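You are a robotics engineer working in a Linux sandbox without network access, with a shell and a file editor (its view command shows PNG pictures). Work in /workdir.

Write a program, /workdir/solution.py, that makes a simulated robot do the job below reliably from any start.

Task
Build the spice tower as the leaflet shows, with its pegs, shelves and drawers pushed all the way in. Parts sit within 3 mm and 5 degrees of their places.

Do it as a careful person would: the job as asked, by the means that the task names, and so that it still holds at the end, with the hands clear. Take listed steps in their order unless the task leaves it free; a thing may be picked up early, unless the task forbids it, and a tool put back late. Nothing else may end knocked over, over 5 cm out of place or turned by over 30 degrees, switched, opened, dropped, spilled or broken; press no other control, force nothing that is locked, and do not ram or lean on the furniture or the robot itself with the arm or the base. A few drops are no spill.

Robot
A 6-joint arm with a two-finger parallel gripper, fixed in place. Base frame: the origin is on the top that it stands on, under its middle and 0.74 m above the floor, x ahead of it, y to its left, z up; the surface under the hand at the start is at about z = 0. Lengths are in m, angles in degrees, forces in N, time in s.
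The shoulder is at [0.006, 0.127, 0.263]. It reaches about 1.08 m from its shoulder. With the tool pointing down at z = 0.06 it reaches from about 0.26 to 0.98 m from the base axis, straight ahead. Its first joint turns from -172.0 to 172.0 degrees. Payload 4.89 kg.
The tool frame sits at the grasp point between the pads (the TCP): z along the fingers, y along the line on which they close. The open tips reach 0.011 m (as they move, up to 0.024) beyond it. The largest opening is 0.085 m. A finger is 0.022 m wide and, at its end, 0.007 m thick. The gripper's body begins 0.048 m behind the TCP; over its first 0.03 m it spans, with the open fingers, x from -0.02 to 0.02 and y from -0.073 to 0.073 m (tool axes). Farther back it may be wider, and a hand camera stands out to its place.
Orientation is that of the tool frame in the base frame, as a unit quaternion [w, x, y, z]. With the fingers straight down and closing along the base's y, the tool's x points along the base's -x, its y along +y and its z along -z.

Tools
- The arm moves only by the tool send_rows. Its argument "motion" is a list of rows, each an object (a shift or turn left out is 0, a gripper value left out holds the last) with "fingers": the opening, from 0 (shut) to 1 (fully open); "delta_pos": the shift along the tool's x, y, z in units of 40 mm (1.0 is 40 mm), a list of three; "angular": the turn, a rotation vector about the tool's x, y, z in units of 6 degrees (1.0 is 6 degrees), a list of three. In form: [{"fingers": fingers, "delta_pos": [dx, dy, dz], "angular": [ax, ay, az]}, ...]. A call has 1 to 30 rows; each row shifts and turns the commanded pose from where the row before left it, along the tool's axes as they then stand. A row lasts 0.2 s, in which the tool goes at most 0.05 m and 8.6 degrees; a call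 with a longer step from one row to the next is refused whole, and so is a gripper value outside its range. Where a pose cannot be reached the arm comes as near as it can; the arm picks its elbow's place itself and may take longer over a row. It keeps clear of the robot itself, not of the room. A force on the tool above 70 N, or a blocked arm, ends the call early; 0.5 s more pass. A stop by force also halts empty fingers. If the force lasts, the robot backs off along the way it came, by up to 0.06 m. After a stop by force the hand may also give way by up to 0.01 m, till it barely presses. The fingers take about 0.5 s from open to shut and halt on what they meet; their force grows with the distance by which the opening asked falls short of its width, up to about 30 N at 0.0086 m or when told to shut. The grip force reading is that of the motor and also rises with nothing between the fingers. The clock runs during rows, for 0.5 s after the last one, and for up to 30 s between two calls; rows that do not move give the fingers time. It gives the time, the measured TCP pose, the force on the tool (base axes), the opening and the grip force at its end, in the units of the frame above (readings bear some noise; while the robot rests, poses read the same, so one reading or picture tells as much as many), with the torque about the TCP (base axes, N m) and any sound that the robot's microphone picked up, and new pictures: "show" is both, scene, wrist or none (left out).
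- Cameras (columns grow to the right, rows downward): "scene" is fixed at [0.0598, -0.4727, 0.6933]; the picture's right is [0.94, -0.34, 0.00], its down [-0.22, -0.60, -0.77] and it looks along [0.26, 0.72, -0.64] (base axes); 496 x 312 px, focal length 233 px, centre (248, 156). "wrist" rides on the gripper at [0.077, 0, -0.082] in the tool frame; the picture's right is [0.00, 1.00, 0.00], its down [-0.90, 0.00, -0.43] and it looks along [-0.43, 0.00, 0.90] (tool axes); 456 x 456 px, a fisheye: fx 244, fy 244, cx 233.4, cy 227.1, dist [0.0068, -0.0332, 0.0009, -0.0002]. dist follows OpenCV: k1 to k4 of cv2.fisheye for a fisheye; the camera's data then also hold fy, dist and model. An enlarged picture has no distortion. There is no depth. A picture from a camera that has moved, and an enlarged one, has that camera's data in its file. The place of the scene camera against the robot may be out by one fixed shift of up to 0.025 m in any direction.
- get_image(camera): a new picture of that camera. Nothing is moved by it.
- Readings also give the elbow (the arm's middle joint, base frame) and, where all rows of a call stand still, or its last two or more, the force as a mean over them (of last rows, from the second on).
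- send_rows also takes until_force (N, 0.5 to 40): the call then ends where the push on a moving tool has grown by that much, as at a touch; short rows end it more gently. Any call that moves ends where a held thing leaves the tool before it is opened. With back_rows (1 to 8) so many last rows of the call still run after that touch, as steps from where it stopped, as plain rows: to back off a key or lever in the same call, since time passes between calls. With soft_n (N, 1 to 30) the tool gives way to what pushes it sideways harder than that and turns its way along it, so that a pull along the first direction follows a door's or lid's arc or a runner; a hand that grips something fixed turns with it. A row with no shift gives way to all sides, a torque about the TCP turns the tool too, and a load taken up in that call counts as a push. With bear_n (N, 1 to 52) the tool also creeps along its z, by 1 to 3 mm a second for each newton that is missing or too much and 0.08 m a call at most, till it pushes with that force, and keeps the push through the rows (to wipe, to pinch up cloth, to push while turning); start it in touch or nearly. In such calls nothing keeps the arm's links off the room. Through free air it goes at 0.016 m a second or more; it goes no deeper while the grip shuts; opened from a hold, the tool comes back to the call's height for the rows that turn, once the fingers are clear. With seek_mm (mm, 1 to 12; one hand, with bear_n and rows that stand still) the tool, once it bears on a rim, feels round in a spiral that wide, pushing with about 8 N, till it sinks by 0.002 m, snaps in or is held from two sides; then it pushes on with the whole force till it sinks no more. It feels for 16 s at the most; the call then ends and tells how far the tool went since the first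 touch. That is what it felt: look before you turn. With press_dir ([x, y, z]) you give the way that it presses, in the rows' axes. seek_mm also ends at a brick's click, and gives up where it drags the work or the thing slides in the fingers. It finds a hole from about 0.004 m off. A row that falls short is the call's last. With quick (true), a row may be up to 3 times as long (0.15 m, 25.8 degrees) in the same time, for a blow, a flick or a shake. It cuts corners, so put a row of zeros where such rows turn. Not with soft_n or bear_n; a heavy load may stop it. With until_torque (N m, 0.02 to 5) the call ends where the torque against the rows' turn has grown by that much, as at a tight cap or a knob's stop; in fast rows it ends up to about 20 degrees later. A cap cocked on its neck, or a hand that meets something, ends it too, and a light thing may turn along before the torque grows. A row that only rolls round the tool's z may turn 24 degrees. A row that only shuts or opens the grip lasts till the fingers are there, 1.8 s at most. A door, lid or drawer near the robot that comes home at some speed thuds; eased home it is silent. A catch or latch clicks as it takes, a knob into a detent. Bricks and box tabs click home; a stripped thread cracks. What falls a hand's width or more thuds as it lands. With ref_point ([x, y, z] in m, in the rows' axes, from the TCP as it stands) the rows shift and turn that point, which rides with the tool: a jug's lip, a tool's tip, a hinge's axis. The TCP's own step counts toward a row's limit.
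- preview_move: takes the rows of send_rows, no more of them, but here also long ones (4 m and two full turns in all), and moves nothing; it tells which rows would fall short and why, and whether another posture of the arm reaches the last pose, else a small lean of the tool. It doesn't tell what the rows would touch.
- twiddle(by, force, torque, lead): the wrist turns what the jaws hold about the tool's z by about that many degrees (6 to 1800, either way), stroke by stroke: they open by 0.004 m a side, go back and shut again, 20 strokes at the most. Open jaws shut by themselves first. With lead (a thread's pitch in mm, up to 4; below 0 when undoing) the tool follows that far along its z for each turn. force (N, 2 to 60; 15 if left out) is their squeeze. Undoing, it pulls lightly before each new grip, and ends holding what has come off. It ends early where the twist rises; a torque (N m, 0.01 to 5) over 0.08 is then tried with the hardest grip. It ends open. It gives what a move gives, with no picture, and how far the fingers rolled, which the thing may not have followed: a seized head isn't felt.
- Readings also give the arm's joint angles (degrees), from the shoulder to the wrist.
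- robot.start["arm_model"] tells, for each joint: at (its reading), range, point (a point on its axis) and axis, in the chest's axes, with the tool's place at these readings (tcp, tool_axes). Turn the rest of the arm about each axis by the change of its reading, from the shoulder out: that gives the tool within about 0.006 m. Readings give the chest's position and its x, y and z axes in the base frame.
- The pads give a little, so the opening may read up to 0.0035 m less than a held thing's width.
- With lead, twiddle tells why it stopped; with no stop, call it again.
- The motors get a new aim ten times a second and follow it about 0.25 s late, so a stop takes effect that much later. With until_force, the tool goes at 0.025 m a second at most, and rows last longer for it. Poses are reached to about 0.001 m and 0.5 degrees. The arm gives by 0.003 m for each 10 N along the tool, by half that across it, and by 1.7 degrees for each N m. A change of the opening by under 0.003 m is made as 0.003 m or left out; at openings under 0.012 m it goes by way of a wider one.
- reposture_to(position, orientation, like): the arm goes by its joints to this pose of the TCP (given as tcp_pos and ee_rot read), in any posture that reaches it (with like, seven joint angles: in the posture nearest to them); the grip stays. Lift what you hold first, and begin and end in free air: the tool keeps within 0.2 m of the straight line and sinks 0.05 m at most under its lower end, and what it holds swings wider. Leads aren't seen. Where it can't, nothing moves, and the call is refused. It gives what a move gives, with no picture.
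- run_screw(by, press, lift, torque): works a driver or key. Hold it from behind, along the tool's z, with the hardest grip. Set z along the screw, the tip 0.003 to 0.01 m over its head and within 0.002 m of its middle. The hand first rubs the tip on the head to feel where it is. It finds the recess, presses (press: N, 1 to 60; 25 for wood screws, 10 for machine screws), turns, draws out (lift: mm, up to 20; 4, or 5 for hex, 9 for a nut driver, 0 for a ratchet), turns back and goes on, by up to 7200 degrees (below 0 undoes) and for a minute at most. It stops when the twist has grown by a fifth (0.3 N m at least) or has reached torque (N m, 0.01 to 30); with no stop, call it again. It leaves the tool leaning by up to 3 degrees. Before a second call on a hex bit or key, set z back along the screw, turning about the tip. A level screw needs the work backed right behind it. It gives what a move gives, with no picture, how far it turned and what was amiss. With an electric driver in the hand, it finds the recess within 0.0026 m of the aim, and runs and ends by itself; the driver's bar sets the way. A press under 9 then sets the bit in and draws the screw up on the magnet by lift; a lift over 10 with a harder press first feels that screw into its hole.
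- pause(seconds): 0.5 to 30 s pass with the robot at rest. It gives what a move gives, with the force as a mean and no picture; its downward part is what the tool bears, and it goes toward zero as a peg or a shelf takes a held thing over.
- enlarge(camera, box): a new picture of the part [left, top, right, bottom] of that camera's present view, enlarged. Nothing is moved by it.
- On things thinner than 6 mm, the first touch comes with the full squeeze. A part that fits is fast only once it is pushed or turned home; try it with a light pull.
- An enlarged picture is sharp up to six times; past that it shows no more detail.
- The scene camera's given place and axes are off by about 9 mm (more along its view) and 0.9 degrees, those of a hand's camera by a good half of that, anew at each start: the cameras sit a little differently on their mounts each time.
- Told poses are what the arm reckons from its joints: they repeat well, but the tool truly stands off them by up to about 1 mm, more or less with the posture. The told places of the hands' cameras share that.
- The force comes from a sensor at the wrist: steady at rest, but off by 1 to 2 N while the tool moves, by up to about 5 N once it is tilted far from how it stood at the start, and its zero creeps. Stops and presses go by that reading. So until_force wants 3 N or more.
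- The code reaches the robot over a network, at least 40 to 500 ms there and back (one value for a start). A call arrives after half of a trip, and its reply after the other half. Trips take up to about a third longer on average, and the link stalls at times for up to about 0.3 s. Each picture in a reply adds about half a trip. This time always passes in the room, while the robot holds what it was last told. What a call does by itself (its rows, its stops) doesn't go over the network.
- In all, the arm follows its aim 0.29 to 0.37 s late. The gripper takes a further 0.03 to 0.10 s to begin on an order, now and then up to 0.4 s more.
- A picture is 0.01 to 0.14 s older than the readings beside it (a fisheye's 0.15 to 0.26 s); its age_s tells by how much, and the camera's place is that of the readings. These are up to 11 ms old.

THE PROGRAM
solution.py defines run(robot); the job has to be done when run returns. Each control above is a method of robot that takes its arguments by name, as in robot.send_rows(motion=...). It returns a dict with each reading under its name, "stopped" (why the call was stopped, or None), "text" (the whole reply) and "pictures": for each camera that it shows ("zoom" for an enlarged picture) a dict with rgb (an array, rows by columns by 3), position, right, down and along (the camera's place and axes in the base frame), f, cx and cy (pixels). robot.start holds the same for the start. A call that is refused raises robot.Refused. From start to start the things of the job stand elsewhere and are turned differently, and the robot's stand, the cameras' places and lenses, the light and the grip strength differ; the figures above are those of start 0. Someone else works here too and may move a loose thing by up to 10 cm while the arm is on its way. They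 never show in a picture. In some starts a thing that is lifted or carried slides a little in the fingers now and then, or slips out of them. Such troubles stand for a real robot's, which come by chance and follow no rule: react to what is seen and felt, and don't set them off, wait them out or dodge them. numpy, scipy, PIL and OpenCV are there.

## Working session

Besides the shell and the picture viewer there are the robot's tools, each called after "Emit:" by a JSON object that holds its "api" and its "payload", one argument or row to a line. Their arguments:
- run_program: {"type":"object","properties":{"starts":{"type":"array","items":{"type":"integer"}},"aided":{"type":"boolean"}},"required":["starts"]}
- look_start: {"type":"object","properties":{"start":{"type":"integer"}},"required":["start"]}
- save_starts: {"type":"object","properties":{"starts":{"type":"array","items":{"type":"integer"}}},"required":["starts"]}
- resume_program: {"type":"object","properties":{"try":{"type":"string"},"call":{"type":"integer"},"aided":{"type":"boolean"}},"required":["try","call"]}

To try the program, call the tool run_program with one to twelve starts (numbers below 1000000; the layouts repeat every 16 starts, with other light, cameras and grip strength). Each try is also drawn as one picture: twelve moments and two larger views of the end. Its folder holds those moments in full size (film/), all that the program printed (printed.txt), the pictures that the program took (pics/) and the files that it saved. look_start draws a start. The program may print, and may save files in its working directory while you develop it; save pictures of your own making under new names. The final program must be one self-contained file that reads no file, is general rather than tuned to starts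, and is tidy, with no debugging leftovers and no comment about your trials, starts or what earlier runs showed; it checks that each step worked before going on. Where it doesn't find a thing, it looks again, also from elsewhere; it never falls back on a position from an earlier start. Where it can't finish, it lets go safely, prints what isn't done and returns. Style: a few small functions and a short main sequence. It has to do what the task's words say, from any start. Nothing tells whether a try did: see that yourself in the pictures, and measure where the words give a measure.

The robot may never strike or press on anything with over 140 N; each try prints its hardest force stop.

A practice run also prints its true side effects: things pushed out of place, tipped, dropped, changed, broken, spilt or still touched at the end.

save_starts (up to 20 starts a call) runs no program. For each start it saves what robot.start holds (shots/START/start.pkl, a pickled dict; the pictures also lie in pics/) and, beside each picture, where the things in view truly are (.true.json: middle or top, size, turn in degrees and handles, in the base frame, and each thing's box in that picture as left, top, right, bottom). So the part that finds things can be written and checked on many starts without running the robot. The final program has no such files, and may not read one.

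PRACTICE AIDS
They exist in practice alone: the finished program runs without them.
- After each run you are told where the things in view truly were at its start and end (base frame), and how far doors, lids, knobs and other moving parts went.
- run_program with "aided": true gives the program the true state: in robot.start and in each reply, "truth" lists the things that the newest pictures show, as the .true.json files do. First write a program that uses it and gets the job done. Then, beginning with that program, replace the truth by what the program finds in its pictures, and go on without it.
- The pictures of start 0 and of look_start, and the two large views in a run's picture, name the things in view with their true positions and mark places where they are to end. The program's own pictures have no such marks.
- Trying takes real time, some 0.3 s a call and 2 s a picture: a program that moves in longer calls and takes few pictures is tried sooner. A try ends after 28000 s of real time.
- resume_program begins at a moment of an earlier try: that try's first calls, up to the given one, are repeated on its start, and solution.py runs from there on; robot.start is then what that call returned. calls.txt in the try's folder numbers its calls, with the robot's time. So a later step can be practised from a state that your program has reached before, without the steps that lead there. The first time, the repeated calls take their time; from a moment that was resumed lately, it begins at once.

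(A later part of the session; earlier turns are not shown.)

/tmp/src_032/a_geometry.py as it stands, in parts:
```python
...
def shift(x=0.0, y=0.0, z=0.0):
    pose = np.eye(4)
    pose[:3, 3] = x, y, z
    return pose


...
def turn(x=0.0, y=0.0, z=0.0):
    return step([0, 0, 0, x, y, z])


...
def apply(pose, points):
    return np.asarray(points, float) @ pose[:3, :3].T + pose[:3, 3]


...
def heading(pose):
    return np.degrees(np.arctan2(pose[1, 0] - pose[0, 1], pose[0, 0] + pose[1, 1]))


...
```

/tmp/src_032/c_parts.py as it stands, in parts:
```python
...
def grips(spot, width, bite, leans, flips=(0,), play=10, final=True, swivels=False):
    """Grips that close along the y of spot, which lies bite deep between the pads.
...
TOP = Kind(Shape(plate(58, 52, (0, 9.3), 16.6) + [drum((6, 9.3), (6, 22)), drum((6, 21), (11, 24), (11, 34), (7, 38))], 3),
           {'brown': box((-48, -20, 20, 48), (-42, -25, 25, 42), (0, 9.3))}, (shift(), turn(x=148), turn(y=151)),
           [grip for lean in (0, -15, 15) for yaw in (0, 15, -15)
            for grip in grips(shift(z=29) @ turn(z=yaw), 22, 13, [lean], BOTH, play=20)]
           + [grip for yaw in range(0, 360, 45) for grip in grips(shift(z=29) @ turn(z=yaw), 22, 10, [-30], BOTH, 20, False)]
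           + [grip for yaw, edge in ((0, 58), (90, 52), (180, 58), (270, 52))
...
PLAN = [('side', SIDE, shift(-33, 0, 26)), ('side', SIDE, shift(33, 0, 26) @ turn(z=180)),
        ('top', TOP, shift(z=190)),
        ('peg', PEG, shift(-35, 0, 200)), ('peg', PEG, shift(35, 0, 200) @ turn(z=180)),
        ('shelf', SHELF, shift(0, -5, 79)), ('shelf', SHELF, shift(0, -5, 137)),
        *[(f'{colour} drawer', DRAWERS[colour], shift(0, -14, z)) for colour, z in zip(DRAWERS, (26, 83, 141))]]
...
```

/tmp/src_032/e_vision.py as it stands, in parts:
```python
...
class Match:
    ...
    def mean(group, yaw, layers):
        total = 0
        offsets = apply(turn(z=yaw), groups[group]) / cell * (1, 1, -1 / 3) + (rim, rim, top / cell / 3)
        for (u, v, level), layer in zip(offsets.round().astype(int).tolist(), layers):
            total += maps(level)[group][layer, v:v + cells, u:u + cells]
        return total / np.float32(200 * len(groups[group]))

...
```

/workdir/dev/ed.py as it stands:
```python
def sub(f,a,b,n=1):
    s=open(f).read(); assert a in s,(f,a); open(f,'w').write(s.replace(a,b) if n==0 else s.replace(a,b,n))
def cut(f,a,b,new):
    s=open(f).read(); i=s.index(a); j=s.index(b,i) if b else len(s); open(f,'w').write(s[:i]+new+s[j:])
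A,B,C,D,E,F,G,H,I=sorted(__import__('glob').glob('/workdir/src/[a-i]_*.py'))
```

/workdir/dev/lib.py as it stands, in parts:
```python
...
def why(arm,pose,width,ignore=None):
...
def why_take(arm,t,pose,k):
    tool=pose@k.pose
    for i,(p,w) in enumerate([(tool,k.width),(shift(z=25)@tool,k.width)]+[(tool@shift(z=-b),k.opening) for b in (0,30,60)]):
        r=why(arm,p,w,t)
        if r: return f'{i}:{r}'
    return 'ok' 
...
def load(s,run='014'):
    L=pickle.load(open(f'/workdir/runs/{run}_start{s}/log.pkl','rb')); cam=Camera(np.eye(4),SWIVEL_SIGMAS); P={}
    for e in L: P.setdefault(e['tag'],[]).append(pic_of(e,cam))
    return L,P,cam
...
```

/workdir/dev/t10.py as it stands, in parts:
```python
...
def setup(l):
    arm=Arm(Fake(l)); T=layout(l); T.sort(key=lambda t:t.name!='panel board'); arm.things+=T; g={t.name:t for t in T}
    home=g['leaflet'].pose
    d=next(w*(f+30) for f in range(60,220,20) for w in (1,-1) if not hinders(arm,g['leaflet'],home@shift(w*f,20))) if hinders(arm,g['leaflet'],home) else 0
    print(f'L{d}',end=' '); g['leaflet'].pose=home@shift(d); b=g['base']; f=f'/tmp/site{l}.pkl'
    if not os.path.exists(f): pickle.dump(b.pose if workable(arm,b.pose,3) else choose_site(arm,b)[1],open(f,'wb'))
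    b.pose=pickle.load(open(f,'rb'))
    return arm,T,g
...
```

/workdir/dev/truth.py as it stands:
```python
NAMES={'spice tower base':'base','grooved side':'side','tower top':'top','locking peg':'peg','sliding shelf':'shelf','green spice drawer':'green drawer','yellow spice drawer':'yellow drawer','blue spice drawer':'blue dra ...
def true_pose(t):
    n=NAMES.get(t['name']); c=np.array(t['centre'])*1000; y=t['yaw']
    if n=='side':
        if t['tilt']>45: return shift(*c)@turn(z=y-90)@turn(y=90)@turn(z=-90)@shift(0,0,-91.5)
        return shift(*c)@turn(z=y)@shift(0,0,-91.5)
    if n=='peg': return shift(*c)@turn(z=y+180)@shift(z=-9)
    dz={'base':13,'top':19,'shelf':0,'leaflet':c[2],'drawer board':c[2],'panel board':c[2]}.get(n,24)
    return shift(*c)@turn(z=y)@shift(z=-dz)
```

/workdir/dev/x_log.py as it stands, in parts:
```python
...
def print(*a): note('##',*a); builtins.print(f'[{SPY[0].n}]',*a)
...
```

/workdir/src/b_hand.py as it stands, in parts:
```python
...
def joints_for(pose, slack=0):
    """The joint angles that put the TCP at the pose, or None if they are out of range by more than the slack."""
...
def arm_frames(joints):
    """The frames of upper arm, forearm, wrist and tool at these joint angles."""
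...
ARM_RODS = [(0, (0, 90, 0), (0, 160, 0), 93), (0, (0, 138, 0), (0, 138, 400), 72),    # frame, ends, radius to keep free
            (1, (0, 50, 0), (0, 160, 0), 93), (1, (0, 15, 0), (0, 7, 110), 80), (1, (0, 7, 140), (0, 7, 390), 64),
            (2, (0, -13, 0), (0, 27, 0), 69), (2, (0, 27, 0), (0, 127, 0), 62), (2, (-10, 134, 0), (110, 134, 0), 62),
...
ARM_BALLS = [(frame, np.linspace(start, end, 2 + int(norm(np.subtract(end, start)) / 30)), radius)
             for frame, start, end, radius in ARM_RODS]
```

```bash
cd /workdir && cat > /tmp/t6.py <<'EOF'
import sys; a=sys.argv[1:]; sys.argv=sys.argv[:1]
exec(open('/workdir/dev/t10.py').read())
for l in map(int,a):
    arm,T,g=setup(l); site=g['base'].pose; print(l,site[:2,3],round(heading(site)))
    for t,(n,k,p) in zip([t for t in T if t.name=='side'],PLAN): t.pose=site@p
    t=g['top']; seat=site@PLAN[2][2]
    for i,k in enumerate(TOP.grips[:18]):
        tool=seat@k.pose
        print('  ',i,why_take(arm,t,t.pose,k),'|',[why(arm,p,42,t) for p in (tool,tool@shift(z=-60),shift(z=76)@tool)])
EOF
python3 /tmp/t6.py 12 8
```

```text
L170 12 [ 357. -432.] -67
   0 0:stand-22 | ['', '', '']
   1 0:ik[(6, 172)] | ['ik[(6, 176)]', 'ik[(6, 176)]', 'ik[(6, 176)]']
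   2 0:stand-22 | ['', '', '']
   3 0:stand-22 | ['', '', '']
   4 0:stand-22 | ['', '', '']
   5 0:ik[(6, -173)] | ['', '', '']
   6 0:stand-28 | ['', '', '']
   7 0:stand-28 | ['ik[(6, 176)]', 'ik[(6, 176)]', 'ik[(6, 176)]']
   8 0:stand-37 | ['', '', '']
   9 0:stand-37 | ['', '', '']
   10 0:stand-18 | ['', '', '']
   11 0:ik[(6, -172)] | ['', '', '']
   12 0:stand-13 | ['', '', '']
   13 0:ik[(6, 173)] | ['ik[(6, 177)]', 'ik[(6, 177)]', 'ik[(6, 177)]']
   14 0:stand-6 | ['', '', '']
   15 0:stand-6 | ['', '', '']
   16 0:stand-21 | ['', '', '']
   17 0:ik[(6, -174)] | ['', '', '']
L150 8 [ 355. -444.] -66
   0 1:stand-1 | ['', '', '']
   1 1:stand-1 | ['ik[(6, 175)]', 'ik[(6, 175)]', 'ik[(6, 175)]']
   2 1:stand-1 | ['', '', '']
   3 1:stand-1 | ['', '', '']
   4 1:stand-1 | ['', '', '']
   5 1:stand-1 | ['', '', '']
   6 0:stand-27 | ['', '', '']
   7 0:stand-27 | ['ik[(6, 175)]', 'ik[(6, 175)]', 'ik[(6, 175)]']
   8 0:stand-23 | ['', '', '']
   9 0:stand-23 | ['', '', '']
   10 0:stand-30 | ['', '', '']
   11 0:stand-30 | ['', '', '']
   12 ok | ['', '', '']
   13 ok | ['ik[(6, 176)]', 'ik[(6, 176)]', 'ik[(6, 176)]']
   14 ok | ['', '', '']
   15 ok | ['', '', '']
   16 ok | ['', '', '']
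   17 ok | ['', '', '']
```

```bash
cd /workdir; cat > /tmp/t7.py <<'EOF'
exec(open('/workdir/dev/lib.py').read())
np.set_printoptions(precision=0)
rows=[]
for d in sorted(glob.glob('/workdir/runs/03[12]_*')+glob.glob('/workdir/runs/028_*')):
    L=pickle.load(open(d+'/log.pkl','rb'))
    for i,e in enumerate(L):
        q=joints_for(e['T'],12)
        if q is None: continue
        fr=arm_frames(q)
        r=[norm(apply(fr[k],c)[:,:2]-(-100,-175),axis=1).min() for k,c,_ in ARM_BALLS]
        rows.append((min(np.array(r)-[b[2] for b in ARM_BALLS]),d[14:],i,q[:3],np.array(r)))
for r in sorted(rows,key=lambda r:r[0])[:12]: print(round(r[0]),*r[1:])
EOF
python3 /tmp/t7.py
```

```text
19 028_start59 74 [-110.   19.  125.] [284. 245. 162.  99.  98. 170. 192. 265. 337.]
19 028_start59 86 [-110.   19.  124.] [284. 246. 163.  99.  98. 171. 193. 266. 338.]
19 028_start59 98 [-110.   19.  125.] [284. 246. 163.  99.  98. 169. 191. 265. 336.]
19 028_start59 83 [-110.   19.  125.] [284. 246. 163.  99.  98. 171. 192. 266. 338.]
19 028_start59 80 [-110.   19.  125.] [284. 246. 163.  99.  98. 171. 192. 266. 337.]
19 028_start59 101 [-110.   19.  125.] [284. 246. 163.  99.  98. 170. 192. 266. 337.]
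19 028_start59 77 [-110.   19.  125.] [284. 246. 163.  99.  98. 170. 192. 266. 337.]
20 028_start59 89 [-110.   19.  125.] [284. 246. 163. 100.  98. 171. 193. 267. 338.]
20 028_start59 92 [-110.   19.  125.] [284. 246. 163. 100.  98. 170. 191. 266. 337.]
20 028_start59 95 [-110.   19.  125.] [284. 246. 163. 100.  98. 170. 192. 266. 338.]
24 028_start1051 126 [-108.   24.  134.] [286. 241. 153. 104. 105. 135. 163. 250. 302.]
24 028_start1051 127 [-108.   24.  134.] [286. 241. 153. 104. 105. 135. 163. 250. 302.]
```

```bash
cd /workdir && python3 - <<'EOF'
exec(open('dev/ed.py').read())
sub(B,"(1, (0, 15, 0), (0, 7, 110), 80), (1, (0, 7, 140), (0, 7, 390), 64)","(1, (0, 15, 0), (0, 15, 110), 70), (1, (0, 7, 0), (0, 7, 390), 62)")
EOF
(timeout 560 python3 dev/t10.py 0 10 5 7 8 3 4 > /tmp/a.txt 2>&1 &) ; timeout 560 python3 dev/t10.py 0 10 11 12 13 14; sleep 15; cat /tmp/a.txt; python3 /tmp/t6.py 12 11 | cut -c1-60
```

```text
L170 11 si:G0 si:G6 to:G12 pe:G0 pe:G1 sh:G0 sh:r3G2 gr:G1 ye:r2G0 bl:G1 13
L170 12 si:G0 si:G6 to:G10 pe:G0 pe:G1 sh:G1 sh:r3G2 gr:G1 ye:G0 bl:G1 11
L90 13 si:G0 si:G6 to:G0 pe:G0 pe:G0 sh:G1 sh:r33Sr33G2 gr:G1 ye:r2G0 bl:G1 21
L110 14 e-pe174 si:G0 si:G6 to:G0 pe:G0 pe:G0 sh:G1 sh:r13G2 gr:r2G0 ye:r2G1 bl:G1 22
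L150 5 si:G0 si:G2 to:G0 pe:G0 pe:G1 sh:G2 sh:G0 gr:G1 ye:r2G0 bl:G1 13
L90 7 e-pe12 si:G0 si:G6 to:G0 pe:G0 pe:G0 sh:G1 sh:G1 gr:r2G0 ye:r14G0 bl:G1 14
L150 8 e-pe104 e-pe43 si:G0 si:G6 to:G0 pe:G0 pe:G5 sh:G2 sh:G1 gr:G1 ye:r2G0 bl:G1 24
L0 3 e-pe43 e-ye16 si:G0 si:G2 to:G0 pe:G0 pe:G0 sh:G1 sh:G1 gr:r2G1 ye:G1 bl:G1 16
L170 12 [ 357. -432.] -67
   0 0:stand-5 | ['', '', '']
   1 0:ik[(6, 172)] | ['ik[(6, 176)]', 'ik[(6, 176)]', 'ik[(
   2 0:stand-5 | ['', '', '']
   3 0:stand-5 | ['', '', '']
   4 0:stand-5 | ['', '', '']
   5 0:ik[(6, -173)] | ['', '', '']
   6 0:stand-10 | ['', '', '']
   7 0:stand-10 | ['ik[(6, 176)]', 'ik[(6, 176)]', 'ik[(6, 1
   8 0:stand-19 | ['', '', '']
   9 0:stand-19 | ['', '', '']
   10 ok | ['', '', '']
   11 0:ik[(6, -172)] | ['', '', '']
   12 0:stand-1 | ['', '', '']
   13 0:ik[(6, 173)] | ['ik[(6, 177)]', 'ik[(6, 177)]', 'ik[
   14 ok | ['', '', '']
   15 ok | ['', '', '']
   16 0:stand-8 | ['', '', '']
   17 0:ik[(6, -174)] | ['', '', '']
L170 11 [ 367. -424.] -67
   0 0:stand-7 | ['', '', '']
   1 0:stand-7 | ['ik[(6, 178)]', 'ik[(6, 178)]', 'ik[(6, 17
   2 0:stand-7 | ['', '', '']
   3 0:stand-7 | ['', '', '']
   4 0:stand-7 | ['', '', '']
   5 0:stand-7 | ['', '', '']
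   6 0:stand-26 | ['', '', '']
   7 0:stand-26 | ['ik[(6, 178)]', 'ik[(6, 177)]', 'ik[(6, 1
   8 0:stand-19 | ['', '', '']
   9 0:stand-19 | ['', '', '']
   10 0:stand-33 | ['', '', '']
   11 0:stand-33 | ['', '', '']
   12 ok | ['', '', '']
   13 ok | ['ik[(6, 178)]', 'ik[(6, 178)]', 'ik[(6, 178)]']
   14 ok | ['', '', '']
   15 ok | ['', '', '']
   16 ok | ['', '', '']
   17 ok | ['', '', '']
```

```bash
cd /workdir && python3 dev/sum.py 032 | grep -A1 '^==' | cut -c1-200; for s in 66 73 75; do grep "inspect peg\|STEP [34]\|push_home" runs/032_start$s/log.txt | tail -6 | sed 's/  */ /g' | cut -c1-150; done
```

```text
== 032_start66 [655 p212 t1532] END cpu 265.96 regrips 6 pushes 7 dba0.49 dle0.45 dpa0.4 ddr0.36 conf28 hold19 towe26 insp31
   si0.5 si0.5 to0.0 pe2.0 pe1.0 sh0.0 sh1.0 gr1.4 ye1.0 bl1.0
--
== 032_start67 [628 p188 t1365] END cpu 225.03 regrips 5 pushes 9 dba0.41 dle0.58 dpa0.39 ddr0.37 conf24 hold16 towe28 insp30
   si0.6 si0.9 to0.0 pe0.5 pe0.5 sh0.4 sh0.4 gr1.1 ye1.1 bl1.1
--
== 032_start71 [656 p200 t1334] END cpu 195.28 regrips 7 pushes 9 dba0.42 dle0.58 dpa0.37 ddr0.36 conf0 hold31 towe26 insp26
   si1.1 si1.1 to0.0 pe1.0 pe1.4 sh1.0 sh1.0 gr1.4 ye1.4 bl1.4
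--
== 032_start72 [666 p205 t1460] END cpu 235.49 regrips 8 pushes 7 dba0.45 dle0.54 dpa0.4 ddr0.39 conf26 hold26 towe12 insp28
   si0.6 si0.9 to1.0 pe1.2 pe1.2 sh1.0 sh1.0 gr1.4 ye1.7 bl1.4
--
== 032_start73 [587 p177 t1367] END cpu 199.48 regrips 4 pushes 9 dba0.48 dle0.51 dpa0.33 ddr0.33 conf32 hold23 towe25 insp20
   si0.8 si1.1 to1.0 pe1.8 pe1.4 sh1.1 sh1.1 gr1.4 ye1.5 bl1.5
--
== 032_start74 [527 p160 t1260] END cpu 173.48 regrips 2 pushes 7 dba0.46 dle0.56 dpa0.43 ddr0.42 conf33 hold24 towe30 insp34
   si0.5 si0.5 to0.0 pe1.0 pe1.0 sh0.2 sh0.2 gr1.1 ye1.1 bl1.1
--
== 032_start75 [632 p193 t1363] END cpu 244.28 regrips 5 pushes 9 dba0.44 dle0.53 dpa0.38 ddr0.45 conf1 hold26 towe10 insp31
   si0.9 si1.4 to0.0 pe1.3 PEG[2.1 1.1 0. ] sh1.0 sh1.0 gr1.4 ye1.4 bl1.4
--
== 032_start76 [347 p116 t851] END cpu 169.16 regrips 3 pushes 3 dba0.55 dle0.55 dpa0.41 ddr0.43 conf29 hold28 towe24 insp0
   si0.6 si0.6 to0.0 pe1.1 pe1.1 sh0.3 SHELF[ -0.3   0.  -58. ] GREEN DRAWER[  0.6 256.3 -17. ] YELLOW DRAWER[ -4.8 420.8 -78. ] BLUE DRAWER[ -13.9  169.9 -132. ]
--
== 032_start77 [588 p182 t1268] END cpu 175.40 regrips 4 pushes 9 dba0.54 dle0.54 dpa0.42 ddr0.39 conf27 hold21 towe21 insp29
   si0.9 si1.4 to0.0 pe0.8 pe1.6 sh1.0 sh1.0 gr1.4 ye1.9 bl1.9
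--
== 032_start78 [686 p209 t1544] END cpu 215.33 regrips 7 pushes 10 dba0.46 dle0.6 dpa0.4 ddr0.43 conf28 hold18 towe25 insp24
   si1.3 si1.4 to1.0 pe0.8 PEG[2.1 1.1 0. ] sh1.2 sh1.2 gr1.4 ye1.4 bl1.4
--
== 032_start79 [601 p183 t1224] END cpu 205.74 regrips 4 pushes 9 dba0.38 dle0.6 dpa0.41 ddr0.41 conf27 hold34 towe28 insp28
   si0.8 si0.7 to0.0 pe0.7 pe0.7 sh0.6 sh0.6 gr1.2 ye1.2 bl1.2
--
== 032_start80 [678 p204 t1416] END cpu 209.27 regrips 6 pushes 9 dba0.48 dle0.57 dpa0.44 ddr0.42 conf22 hold22 towe20 insp25
   si0.7 si0.9 to1.0 pe1.3 pe1.8 sh0.8 sh0.8 gr1.3 ye1.2 bl1.2
[578 p189 t1379] push_home
[619 p199 t1461] push_home
[646 p208 t1511] STEP 4 peg cpu 263.15
[650 p210 t1520] inspect peg [31.41, 31.41] [-1. -0.1 0.1 0.2 0.1 0.2] err[ 0.5 1.2 -1.1] tilt 0.2/0
[650 p210 t1520] STEP 3 peg cpu 264.69
[654 p212 t1529] inspect peg [46.41, 46.41] [-1.1 -0.1 -0.2 -0.2 -0.3 -0.3] err[ 0.4 -0.9 -1.3] tilt 0.4/0
[554 p169 t1290] push_home
[568 p172 t1323] inspect peg [52.5, 51.5] [-0.8 -0.1 -0.1 0.2 -0.1 -0.2] err[-0.5 -0.5 -1.4] tilt 0.5/0
[568 p172 t1323] STEP 3 peg cpu 196.71
[572 p174 t1331] inspect peg [49.42, 49.42] [-1.9 0.1 -0.3 -0.3 -0. 0.2] err[ 0.4 -0.1 -1.1] tilt 0.3/0
[572 p174 t1331] push_home
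[586 p177 t1364] inspect peg [43.47, 43.47] [-0.8 -0.2 -0. -0.1 -0.1 -0.2] err[ 0.5 -0.4 -1.2] tilt 0.3/0
[574 p177 t1246] push_home
[588 p180 t1271] inspect peg [41.49, 41.49] [-1.1 -0.1 -0.1 0.1 -0.1 0. ] err[-0.3 0.2 -0.9] tilt 0.2/0
[588 p180 t1271] STEP 3 peg cpu 238.06
[592 p182 t1279] inspect peg [46.47, 47.47] [-1.7 0.1 -0.2 -0.1 0.3 -0. ] err[ 0.6 -0.8 -0.9] tilt 0.2/0
[592 p182 t1279] push_home
[606 p185 t1308] inspect peg [43.47, 42.47] [-0.9 0.3 -0.2 -0.2 0.2 0.1] err[-0.6 -0.7 -1.4] tilt 0.3/0
```

```bash
cd /workdir && python3 - <<'EOF'
exec(open('/workdir/dev/lib.py').read())
R=[]
for d in sorted(glob.glob('/workdir/runs/03[12]_*')+glob.glob('/workdir/runs/028_*')):
    if 'The tower is built' not in open(d+'/log.txt').read(): continue
    L=pickle.load(open(d+'/log.pkl','rb'))
    for e in L[::-1]:
        T=e['truth']; g=lambda n:[np.array(t['centre'])*1000 for t in T if n in t['name']]
        if len(g('peg'))==2 and len(g('base'))==1 and len(g('side'))==2:
            b=[t for t in T if 'base' in t['name']][0]; F=inv(shift(*g('base')[0][:2])@turn(z=b['yaw']))
            p=np.sort(apply(F,g('peg'))[:,0]); s=np.sort(apply(F,g('side'))[:,0]); R.append([*p,*s]); break
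R=np.array(R); print(len(R),R.mean(0),R.std(0),abs(R[:,:2]).max(), np.sort(abs(R[:,:2]).ravel())[-8:])
EOF
python3 -c "
import json,glob
for f in glob.glob('/workdir/start0/pics/*.json'): print(f,str(json.load(open(f)))[:200])"
```

```text
29 [-35.71  36.31 -32.8   32.88] [0.59 0.58 0.44 0.39] 37.47665940288698 [37.   37.   37.   37.05 37.11 37.11 37.11 37.48]
/workdir/start0/pics/000_wrist.json {'position': [0.4239, 0.3306, 0.407], 'right': [-0.0016, 1.0, 0.0011], 'down': [0.9031, 0.001, 0.4295], 'along': [0.4295, 0.0016, -0.9031], 'f': 244.0, 'cx': 233.4, 'cy': 227.1, 'fy': 244.0, 'dist': [
/workdir/start0/pics/000_scene.json {'position': [0.0598, -0.4727, 0.6933], 'right': [0.9403, -0.3404, 0.0], 'down': [-0.218, -0.6023, -0.7679], 'along': [0.2614, 0.722, -0.6406], 'f': 233.2, 'cx': 248.0, 'cy': 156.0, 'age_s': 0.028}
```

View /workdir/runs/032_start74/film.png

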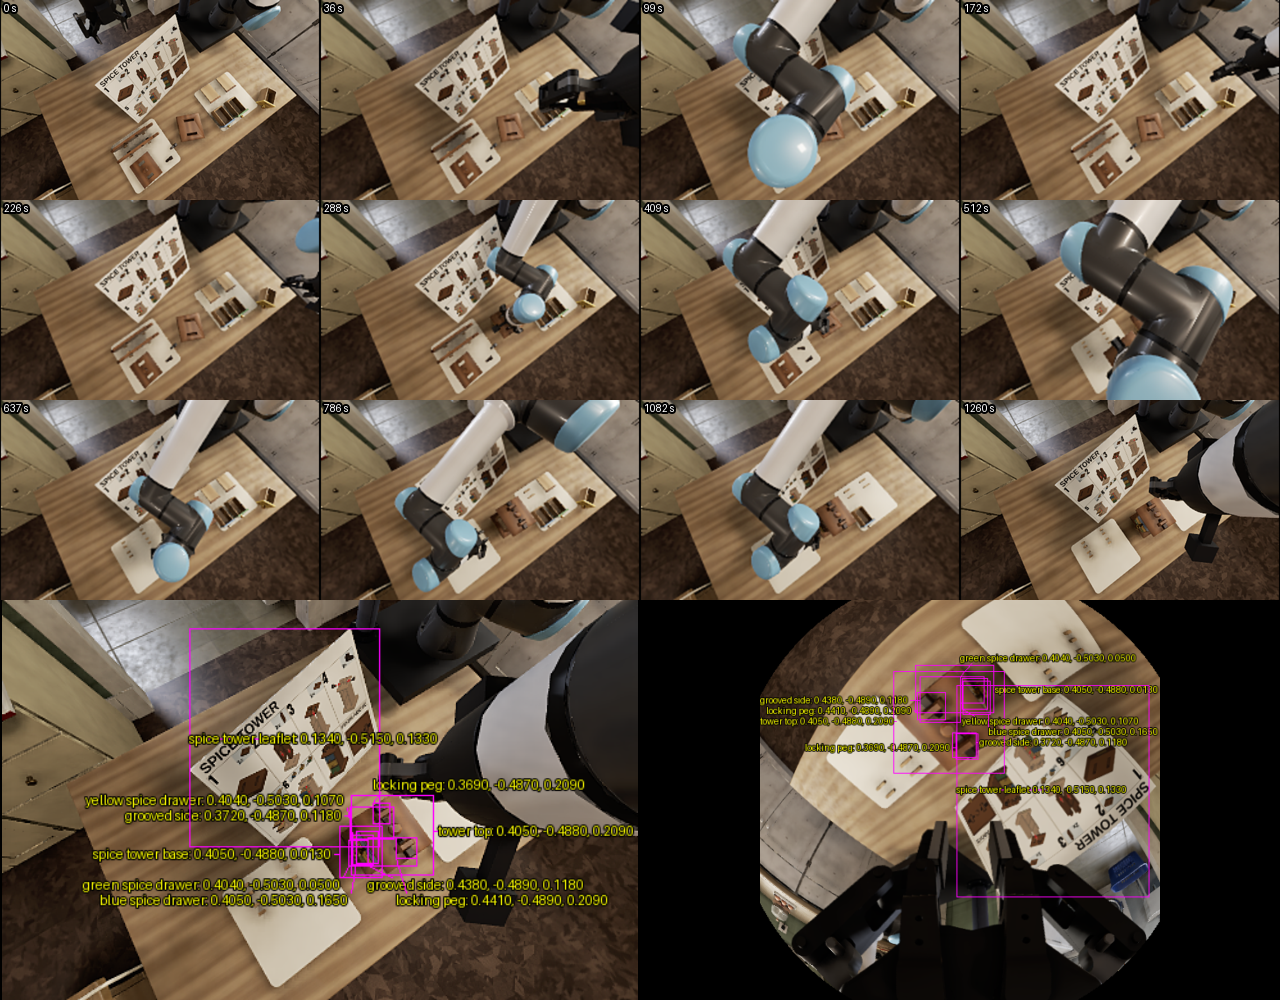

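```bash
cd /workdir; grep -A3 "push_home" runs/032_start74/log.txt | head -12 | sed 's/  */ /g' | cut -c1-330; python3 -c "
import json,glob
for f in glob.glob('/workdir/shots/0/*/*.true.json')+glob.glob('/workdir/shots/0/*.true.json'): print(f,str(json.load(open(f)))[:1500])"
```

```text
[236 p87 t598] push_home
[239 p88 t601] tower [34.09, 35.09] [-0.2 0.3 0.2 -0. 0.1 -0.2] err[ 0.7 0.9 -0.4] tilt 0.0/0
[244 p88 t614] ease 0.13 off [ 0. 0. -0.2 0.1 -0. -0. ] F [ 0.4 -0. -0.1] [-0.1 -0.3 0. ] [ 0.1 -0.2 0.2] [0.3 0.7 0.6]
[246 p88 t618] done w 0.00
--
[274 p97 t673] push_home
[277 p98 t677] tower [50.09, 50.09] [-0.1 -0.1 0.1 -0. 0. 0. ] err[-1.4 -0.3 -0.4] tilt 0.0/0
[282 p98 t689] ease 0.46 off [ 0.3 0.3 -0.2 0.2 0.1 0.2] F [ 0.2 -0.3 0.2] [-0.2 0.3 -0.1] [-0.1 0.3 -0.1] [0.1 0. 0.6]
[284 p98 t694] done w 0.00
--
[315 p107 t762] push_home
[318 p108 t766] tower [38.1, 39.1] [-0.5 0.3 0.6 0. -0. 0.1] err[-1.2 0.2 0.2] tilt 0.0/0
/workdir/shots/0/pics/000_wrist.true.json {'time_s': 0.0, 'things': [{'name': 'spice tower base', 'centre': [0.617, 0.032, 0.013], 'size': [0.124, 0.116, 0.026], 'yaw': -81.0, 'tilt': 0, 'foot_top_z': [0.0, 0.026], 'box': [60, 194, 128, 260]}, {'name': 'grooved side', 'centre': [0.437, -0.114, 0.051], 'size': [0.012, 0.086, 0.217], 'yaw': 128.0, 'tilt': 90, 'foot_top_z': [0.008, 0.094], 'box': [-20, 94, 66, 205]}, {'name': 'locking peg', 'centre': [0.616, -0.11, 0.007], 'size': [0.038, 0.014, 0.018], 'yaw': -63.0, 'tilt': 90, 'foot_top_z': [0.0, 0.014], 'box': [41, 220, 52, 234]}, {'name': 'sliding shelf', 'centre': [0.754, 0.189, 0.024], 'size': [0.068, 0.092, 0.008], 'yaw': 44.0, 'tilt': 0, 'foot_top_z': [0.02, 0.028], 'box': [159, 269, 194, 310]}, {'name': 'grooved side', 'centre': [0.469, -0.155, 0.051], 'size': [0.012, 0.086, 0.217], 'yaw':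 128.0, 'tilt': 90, 'foot_top_z': [0.008, 0.094], 'box': [-22, 116, 52, 216]}, {'name': 'locking peg', 'centre': [0.546, -0.176, 0.017], 'size': [0.038, 0.014, 0.018], 'yaw': -171.0, 'tilt': 0, 'foot_top_z': [0.008, 0.026]}, {'name': 'sliding shelf', 'centre': [0.834, 0.265, 0.024], 'size': [0.068, 0.092, 0.008], 'yaw': 44.0, 'tilt': 0, 'foot_top_z': [0.02, 0.028], 'box': [183, 299, 231, 333]}, {'name': 'tower top', 'centre': [0.465, -0.281, 0.027], 'size': [0.116, 0.104, 0.038], 'yaw': -28.0, 'tilt': 0, 'foot_top_z': [0.008, 0.046], 'box': [-15, 155, 12, 205]}, {'name': 'green spice drawer', 'centre': [0.888, 0.128, 0.032], 'size': [0.068, 0.108, 0.048], 'yaw': 44.0, 'tilt': 
/workdir/shots/0/pics/000_scene.true.json {'time_s': 0.0, 'things': [{'name': 'spice tower base', 'centre': [0.617, 0.032, 0.013], 'size': [0.124, 0.116, 0.026], 'yaw': -81.0, 'tilt': 0, 'foot_top_z': [0.0, 0.026], 'box': [315, 161, 361, 194]}, {'name': 'grooved side', 'centre': [0.437, -0.114, 0.051], 'size': [0.012, 0.086, 0.217], 'yaw': 128.0, 'tilt': 90, 'foot_top_z': [0.008, 0.094], 'box': [306, 188, 334, 243]}, {'name': 'locking peg', 'centre': [0.616, -0.11, 0.007], 'size': [0.038, 0.014, 0.018], 'yaw': -63.0, 'tilt': 90, 'foot_top_z': [0.0, 0.014], 'box': [355, 202, 368, 210]}, {'name': 'sliding shelf', 'centre': [0.754, 0.189, 0.024], 'size': [0.068, 0.092, 0.008], 'yaw': 44.0, 'tilt': 0, 'foot_top_z': [0.02, 0.028], 'box': [330, 138, 354, 152]}, {'name': 'grooved side', 'centre': [0.469, -0.155, 0.051], 'size': [0.012, 0.086, 0.217], 'yaw': 128.0, 'tilt': 90, 'foot_top_z': [0.008, 0.094], 'box': [323, 194, 349, 252]}, {'name': 'locking peg', 'centre': [0.546, -0.176, 0.017], 'size': [0.038, 0.014, 0.018], 'yaw': -171.0, 'tilt': 0, 'foot_top_z': [0.008, 0.026], 'box': [353, 221, 363, 229]},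 {'name': 'sliding shelf', 'centre': [0.834, 0.265, 0.024], 'size': [0.068, 0.092, 0.008], 'yaw': 44.0, 'tilt': 0, 'foot_top_z': [0.02, 0.028], 'box': [335, 127, 357, 139]}, {'name': 'tower top', 'centre': [0.465, -0.281, 0.027], 'size': [0.116, 0.104, 0.038], 'yaw': -28.0, 'tilt': 0, 'foot_top_z': [0.008, 0.046], 'box': [337, 244, 388, 287]}, {'name': 'green spice drawer', 'centre': [0.888, 0.128, 0.032], 'size': [0.068, 
```

```bash
cd /workdir; wc -l src/*.py; ls runs | tail -15
```

```text
  161 src/a_geometry.py
   73 src/b_hand.py
  194 src/c_parts.py
  218 src/d_arm.py
  402 src/e_vision.py
  192 src/f_eyes.py
  242 src/g_plan.py
  132 src/h_handling.py
  237 src/i_job.py
 1851 total
031_start71
031_start9
032_start66
032_start67
032_start71
032_start72
032_start73
032_start74
032_start75
032_start76
032_start77
032_start78
032_start79
032_start80
033_start67
```

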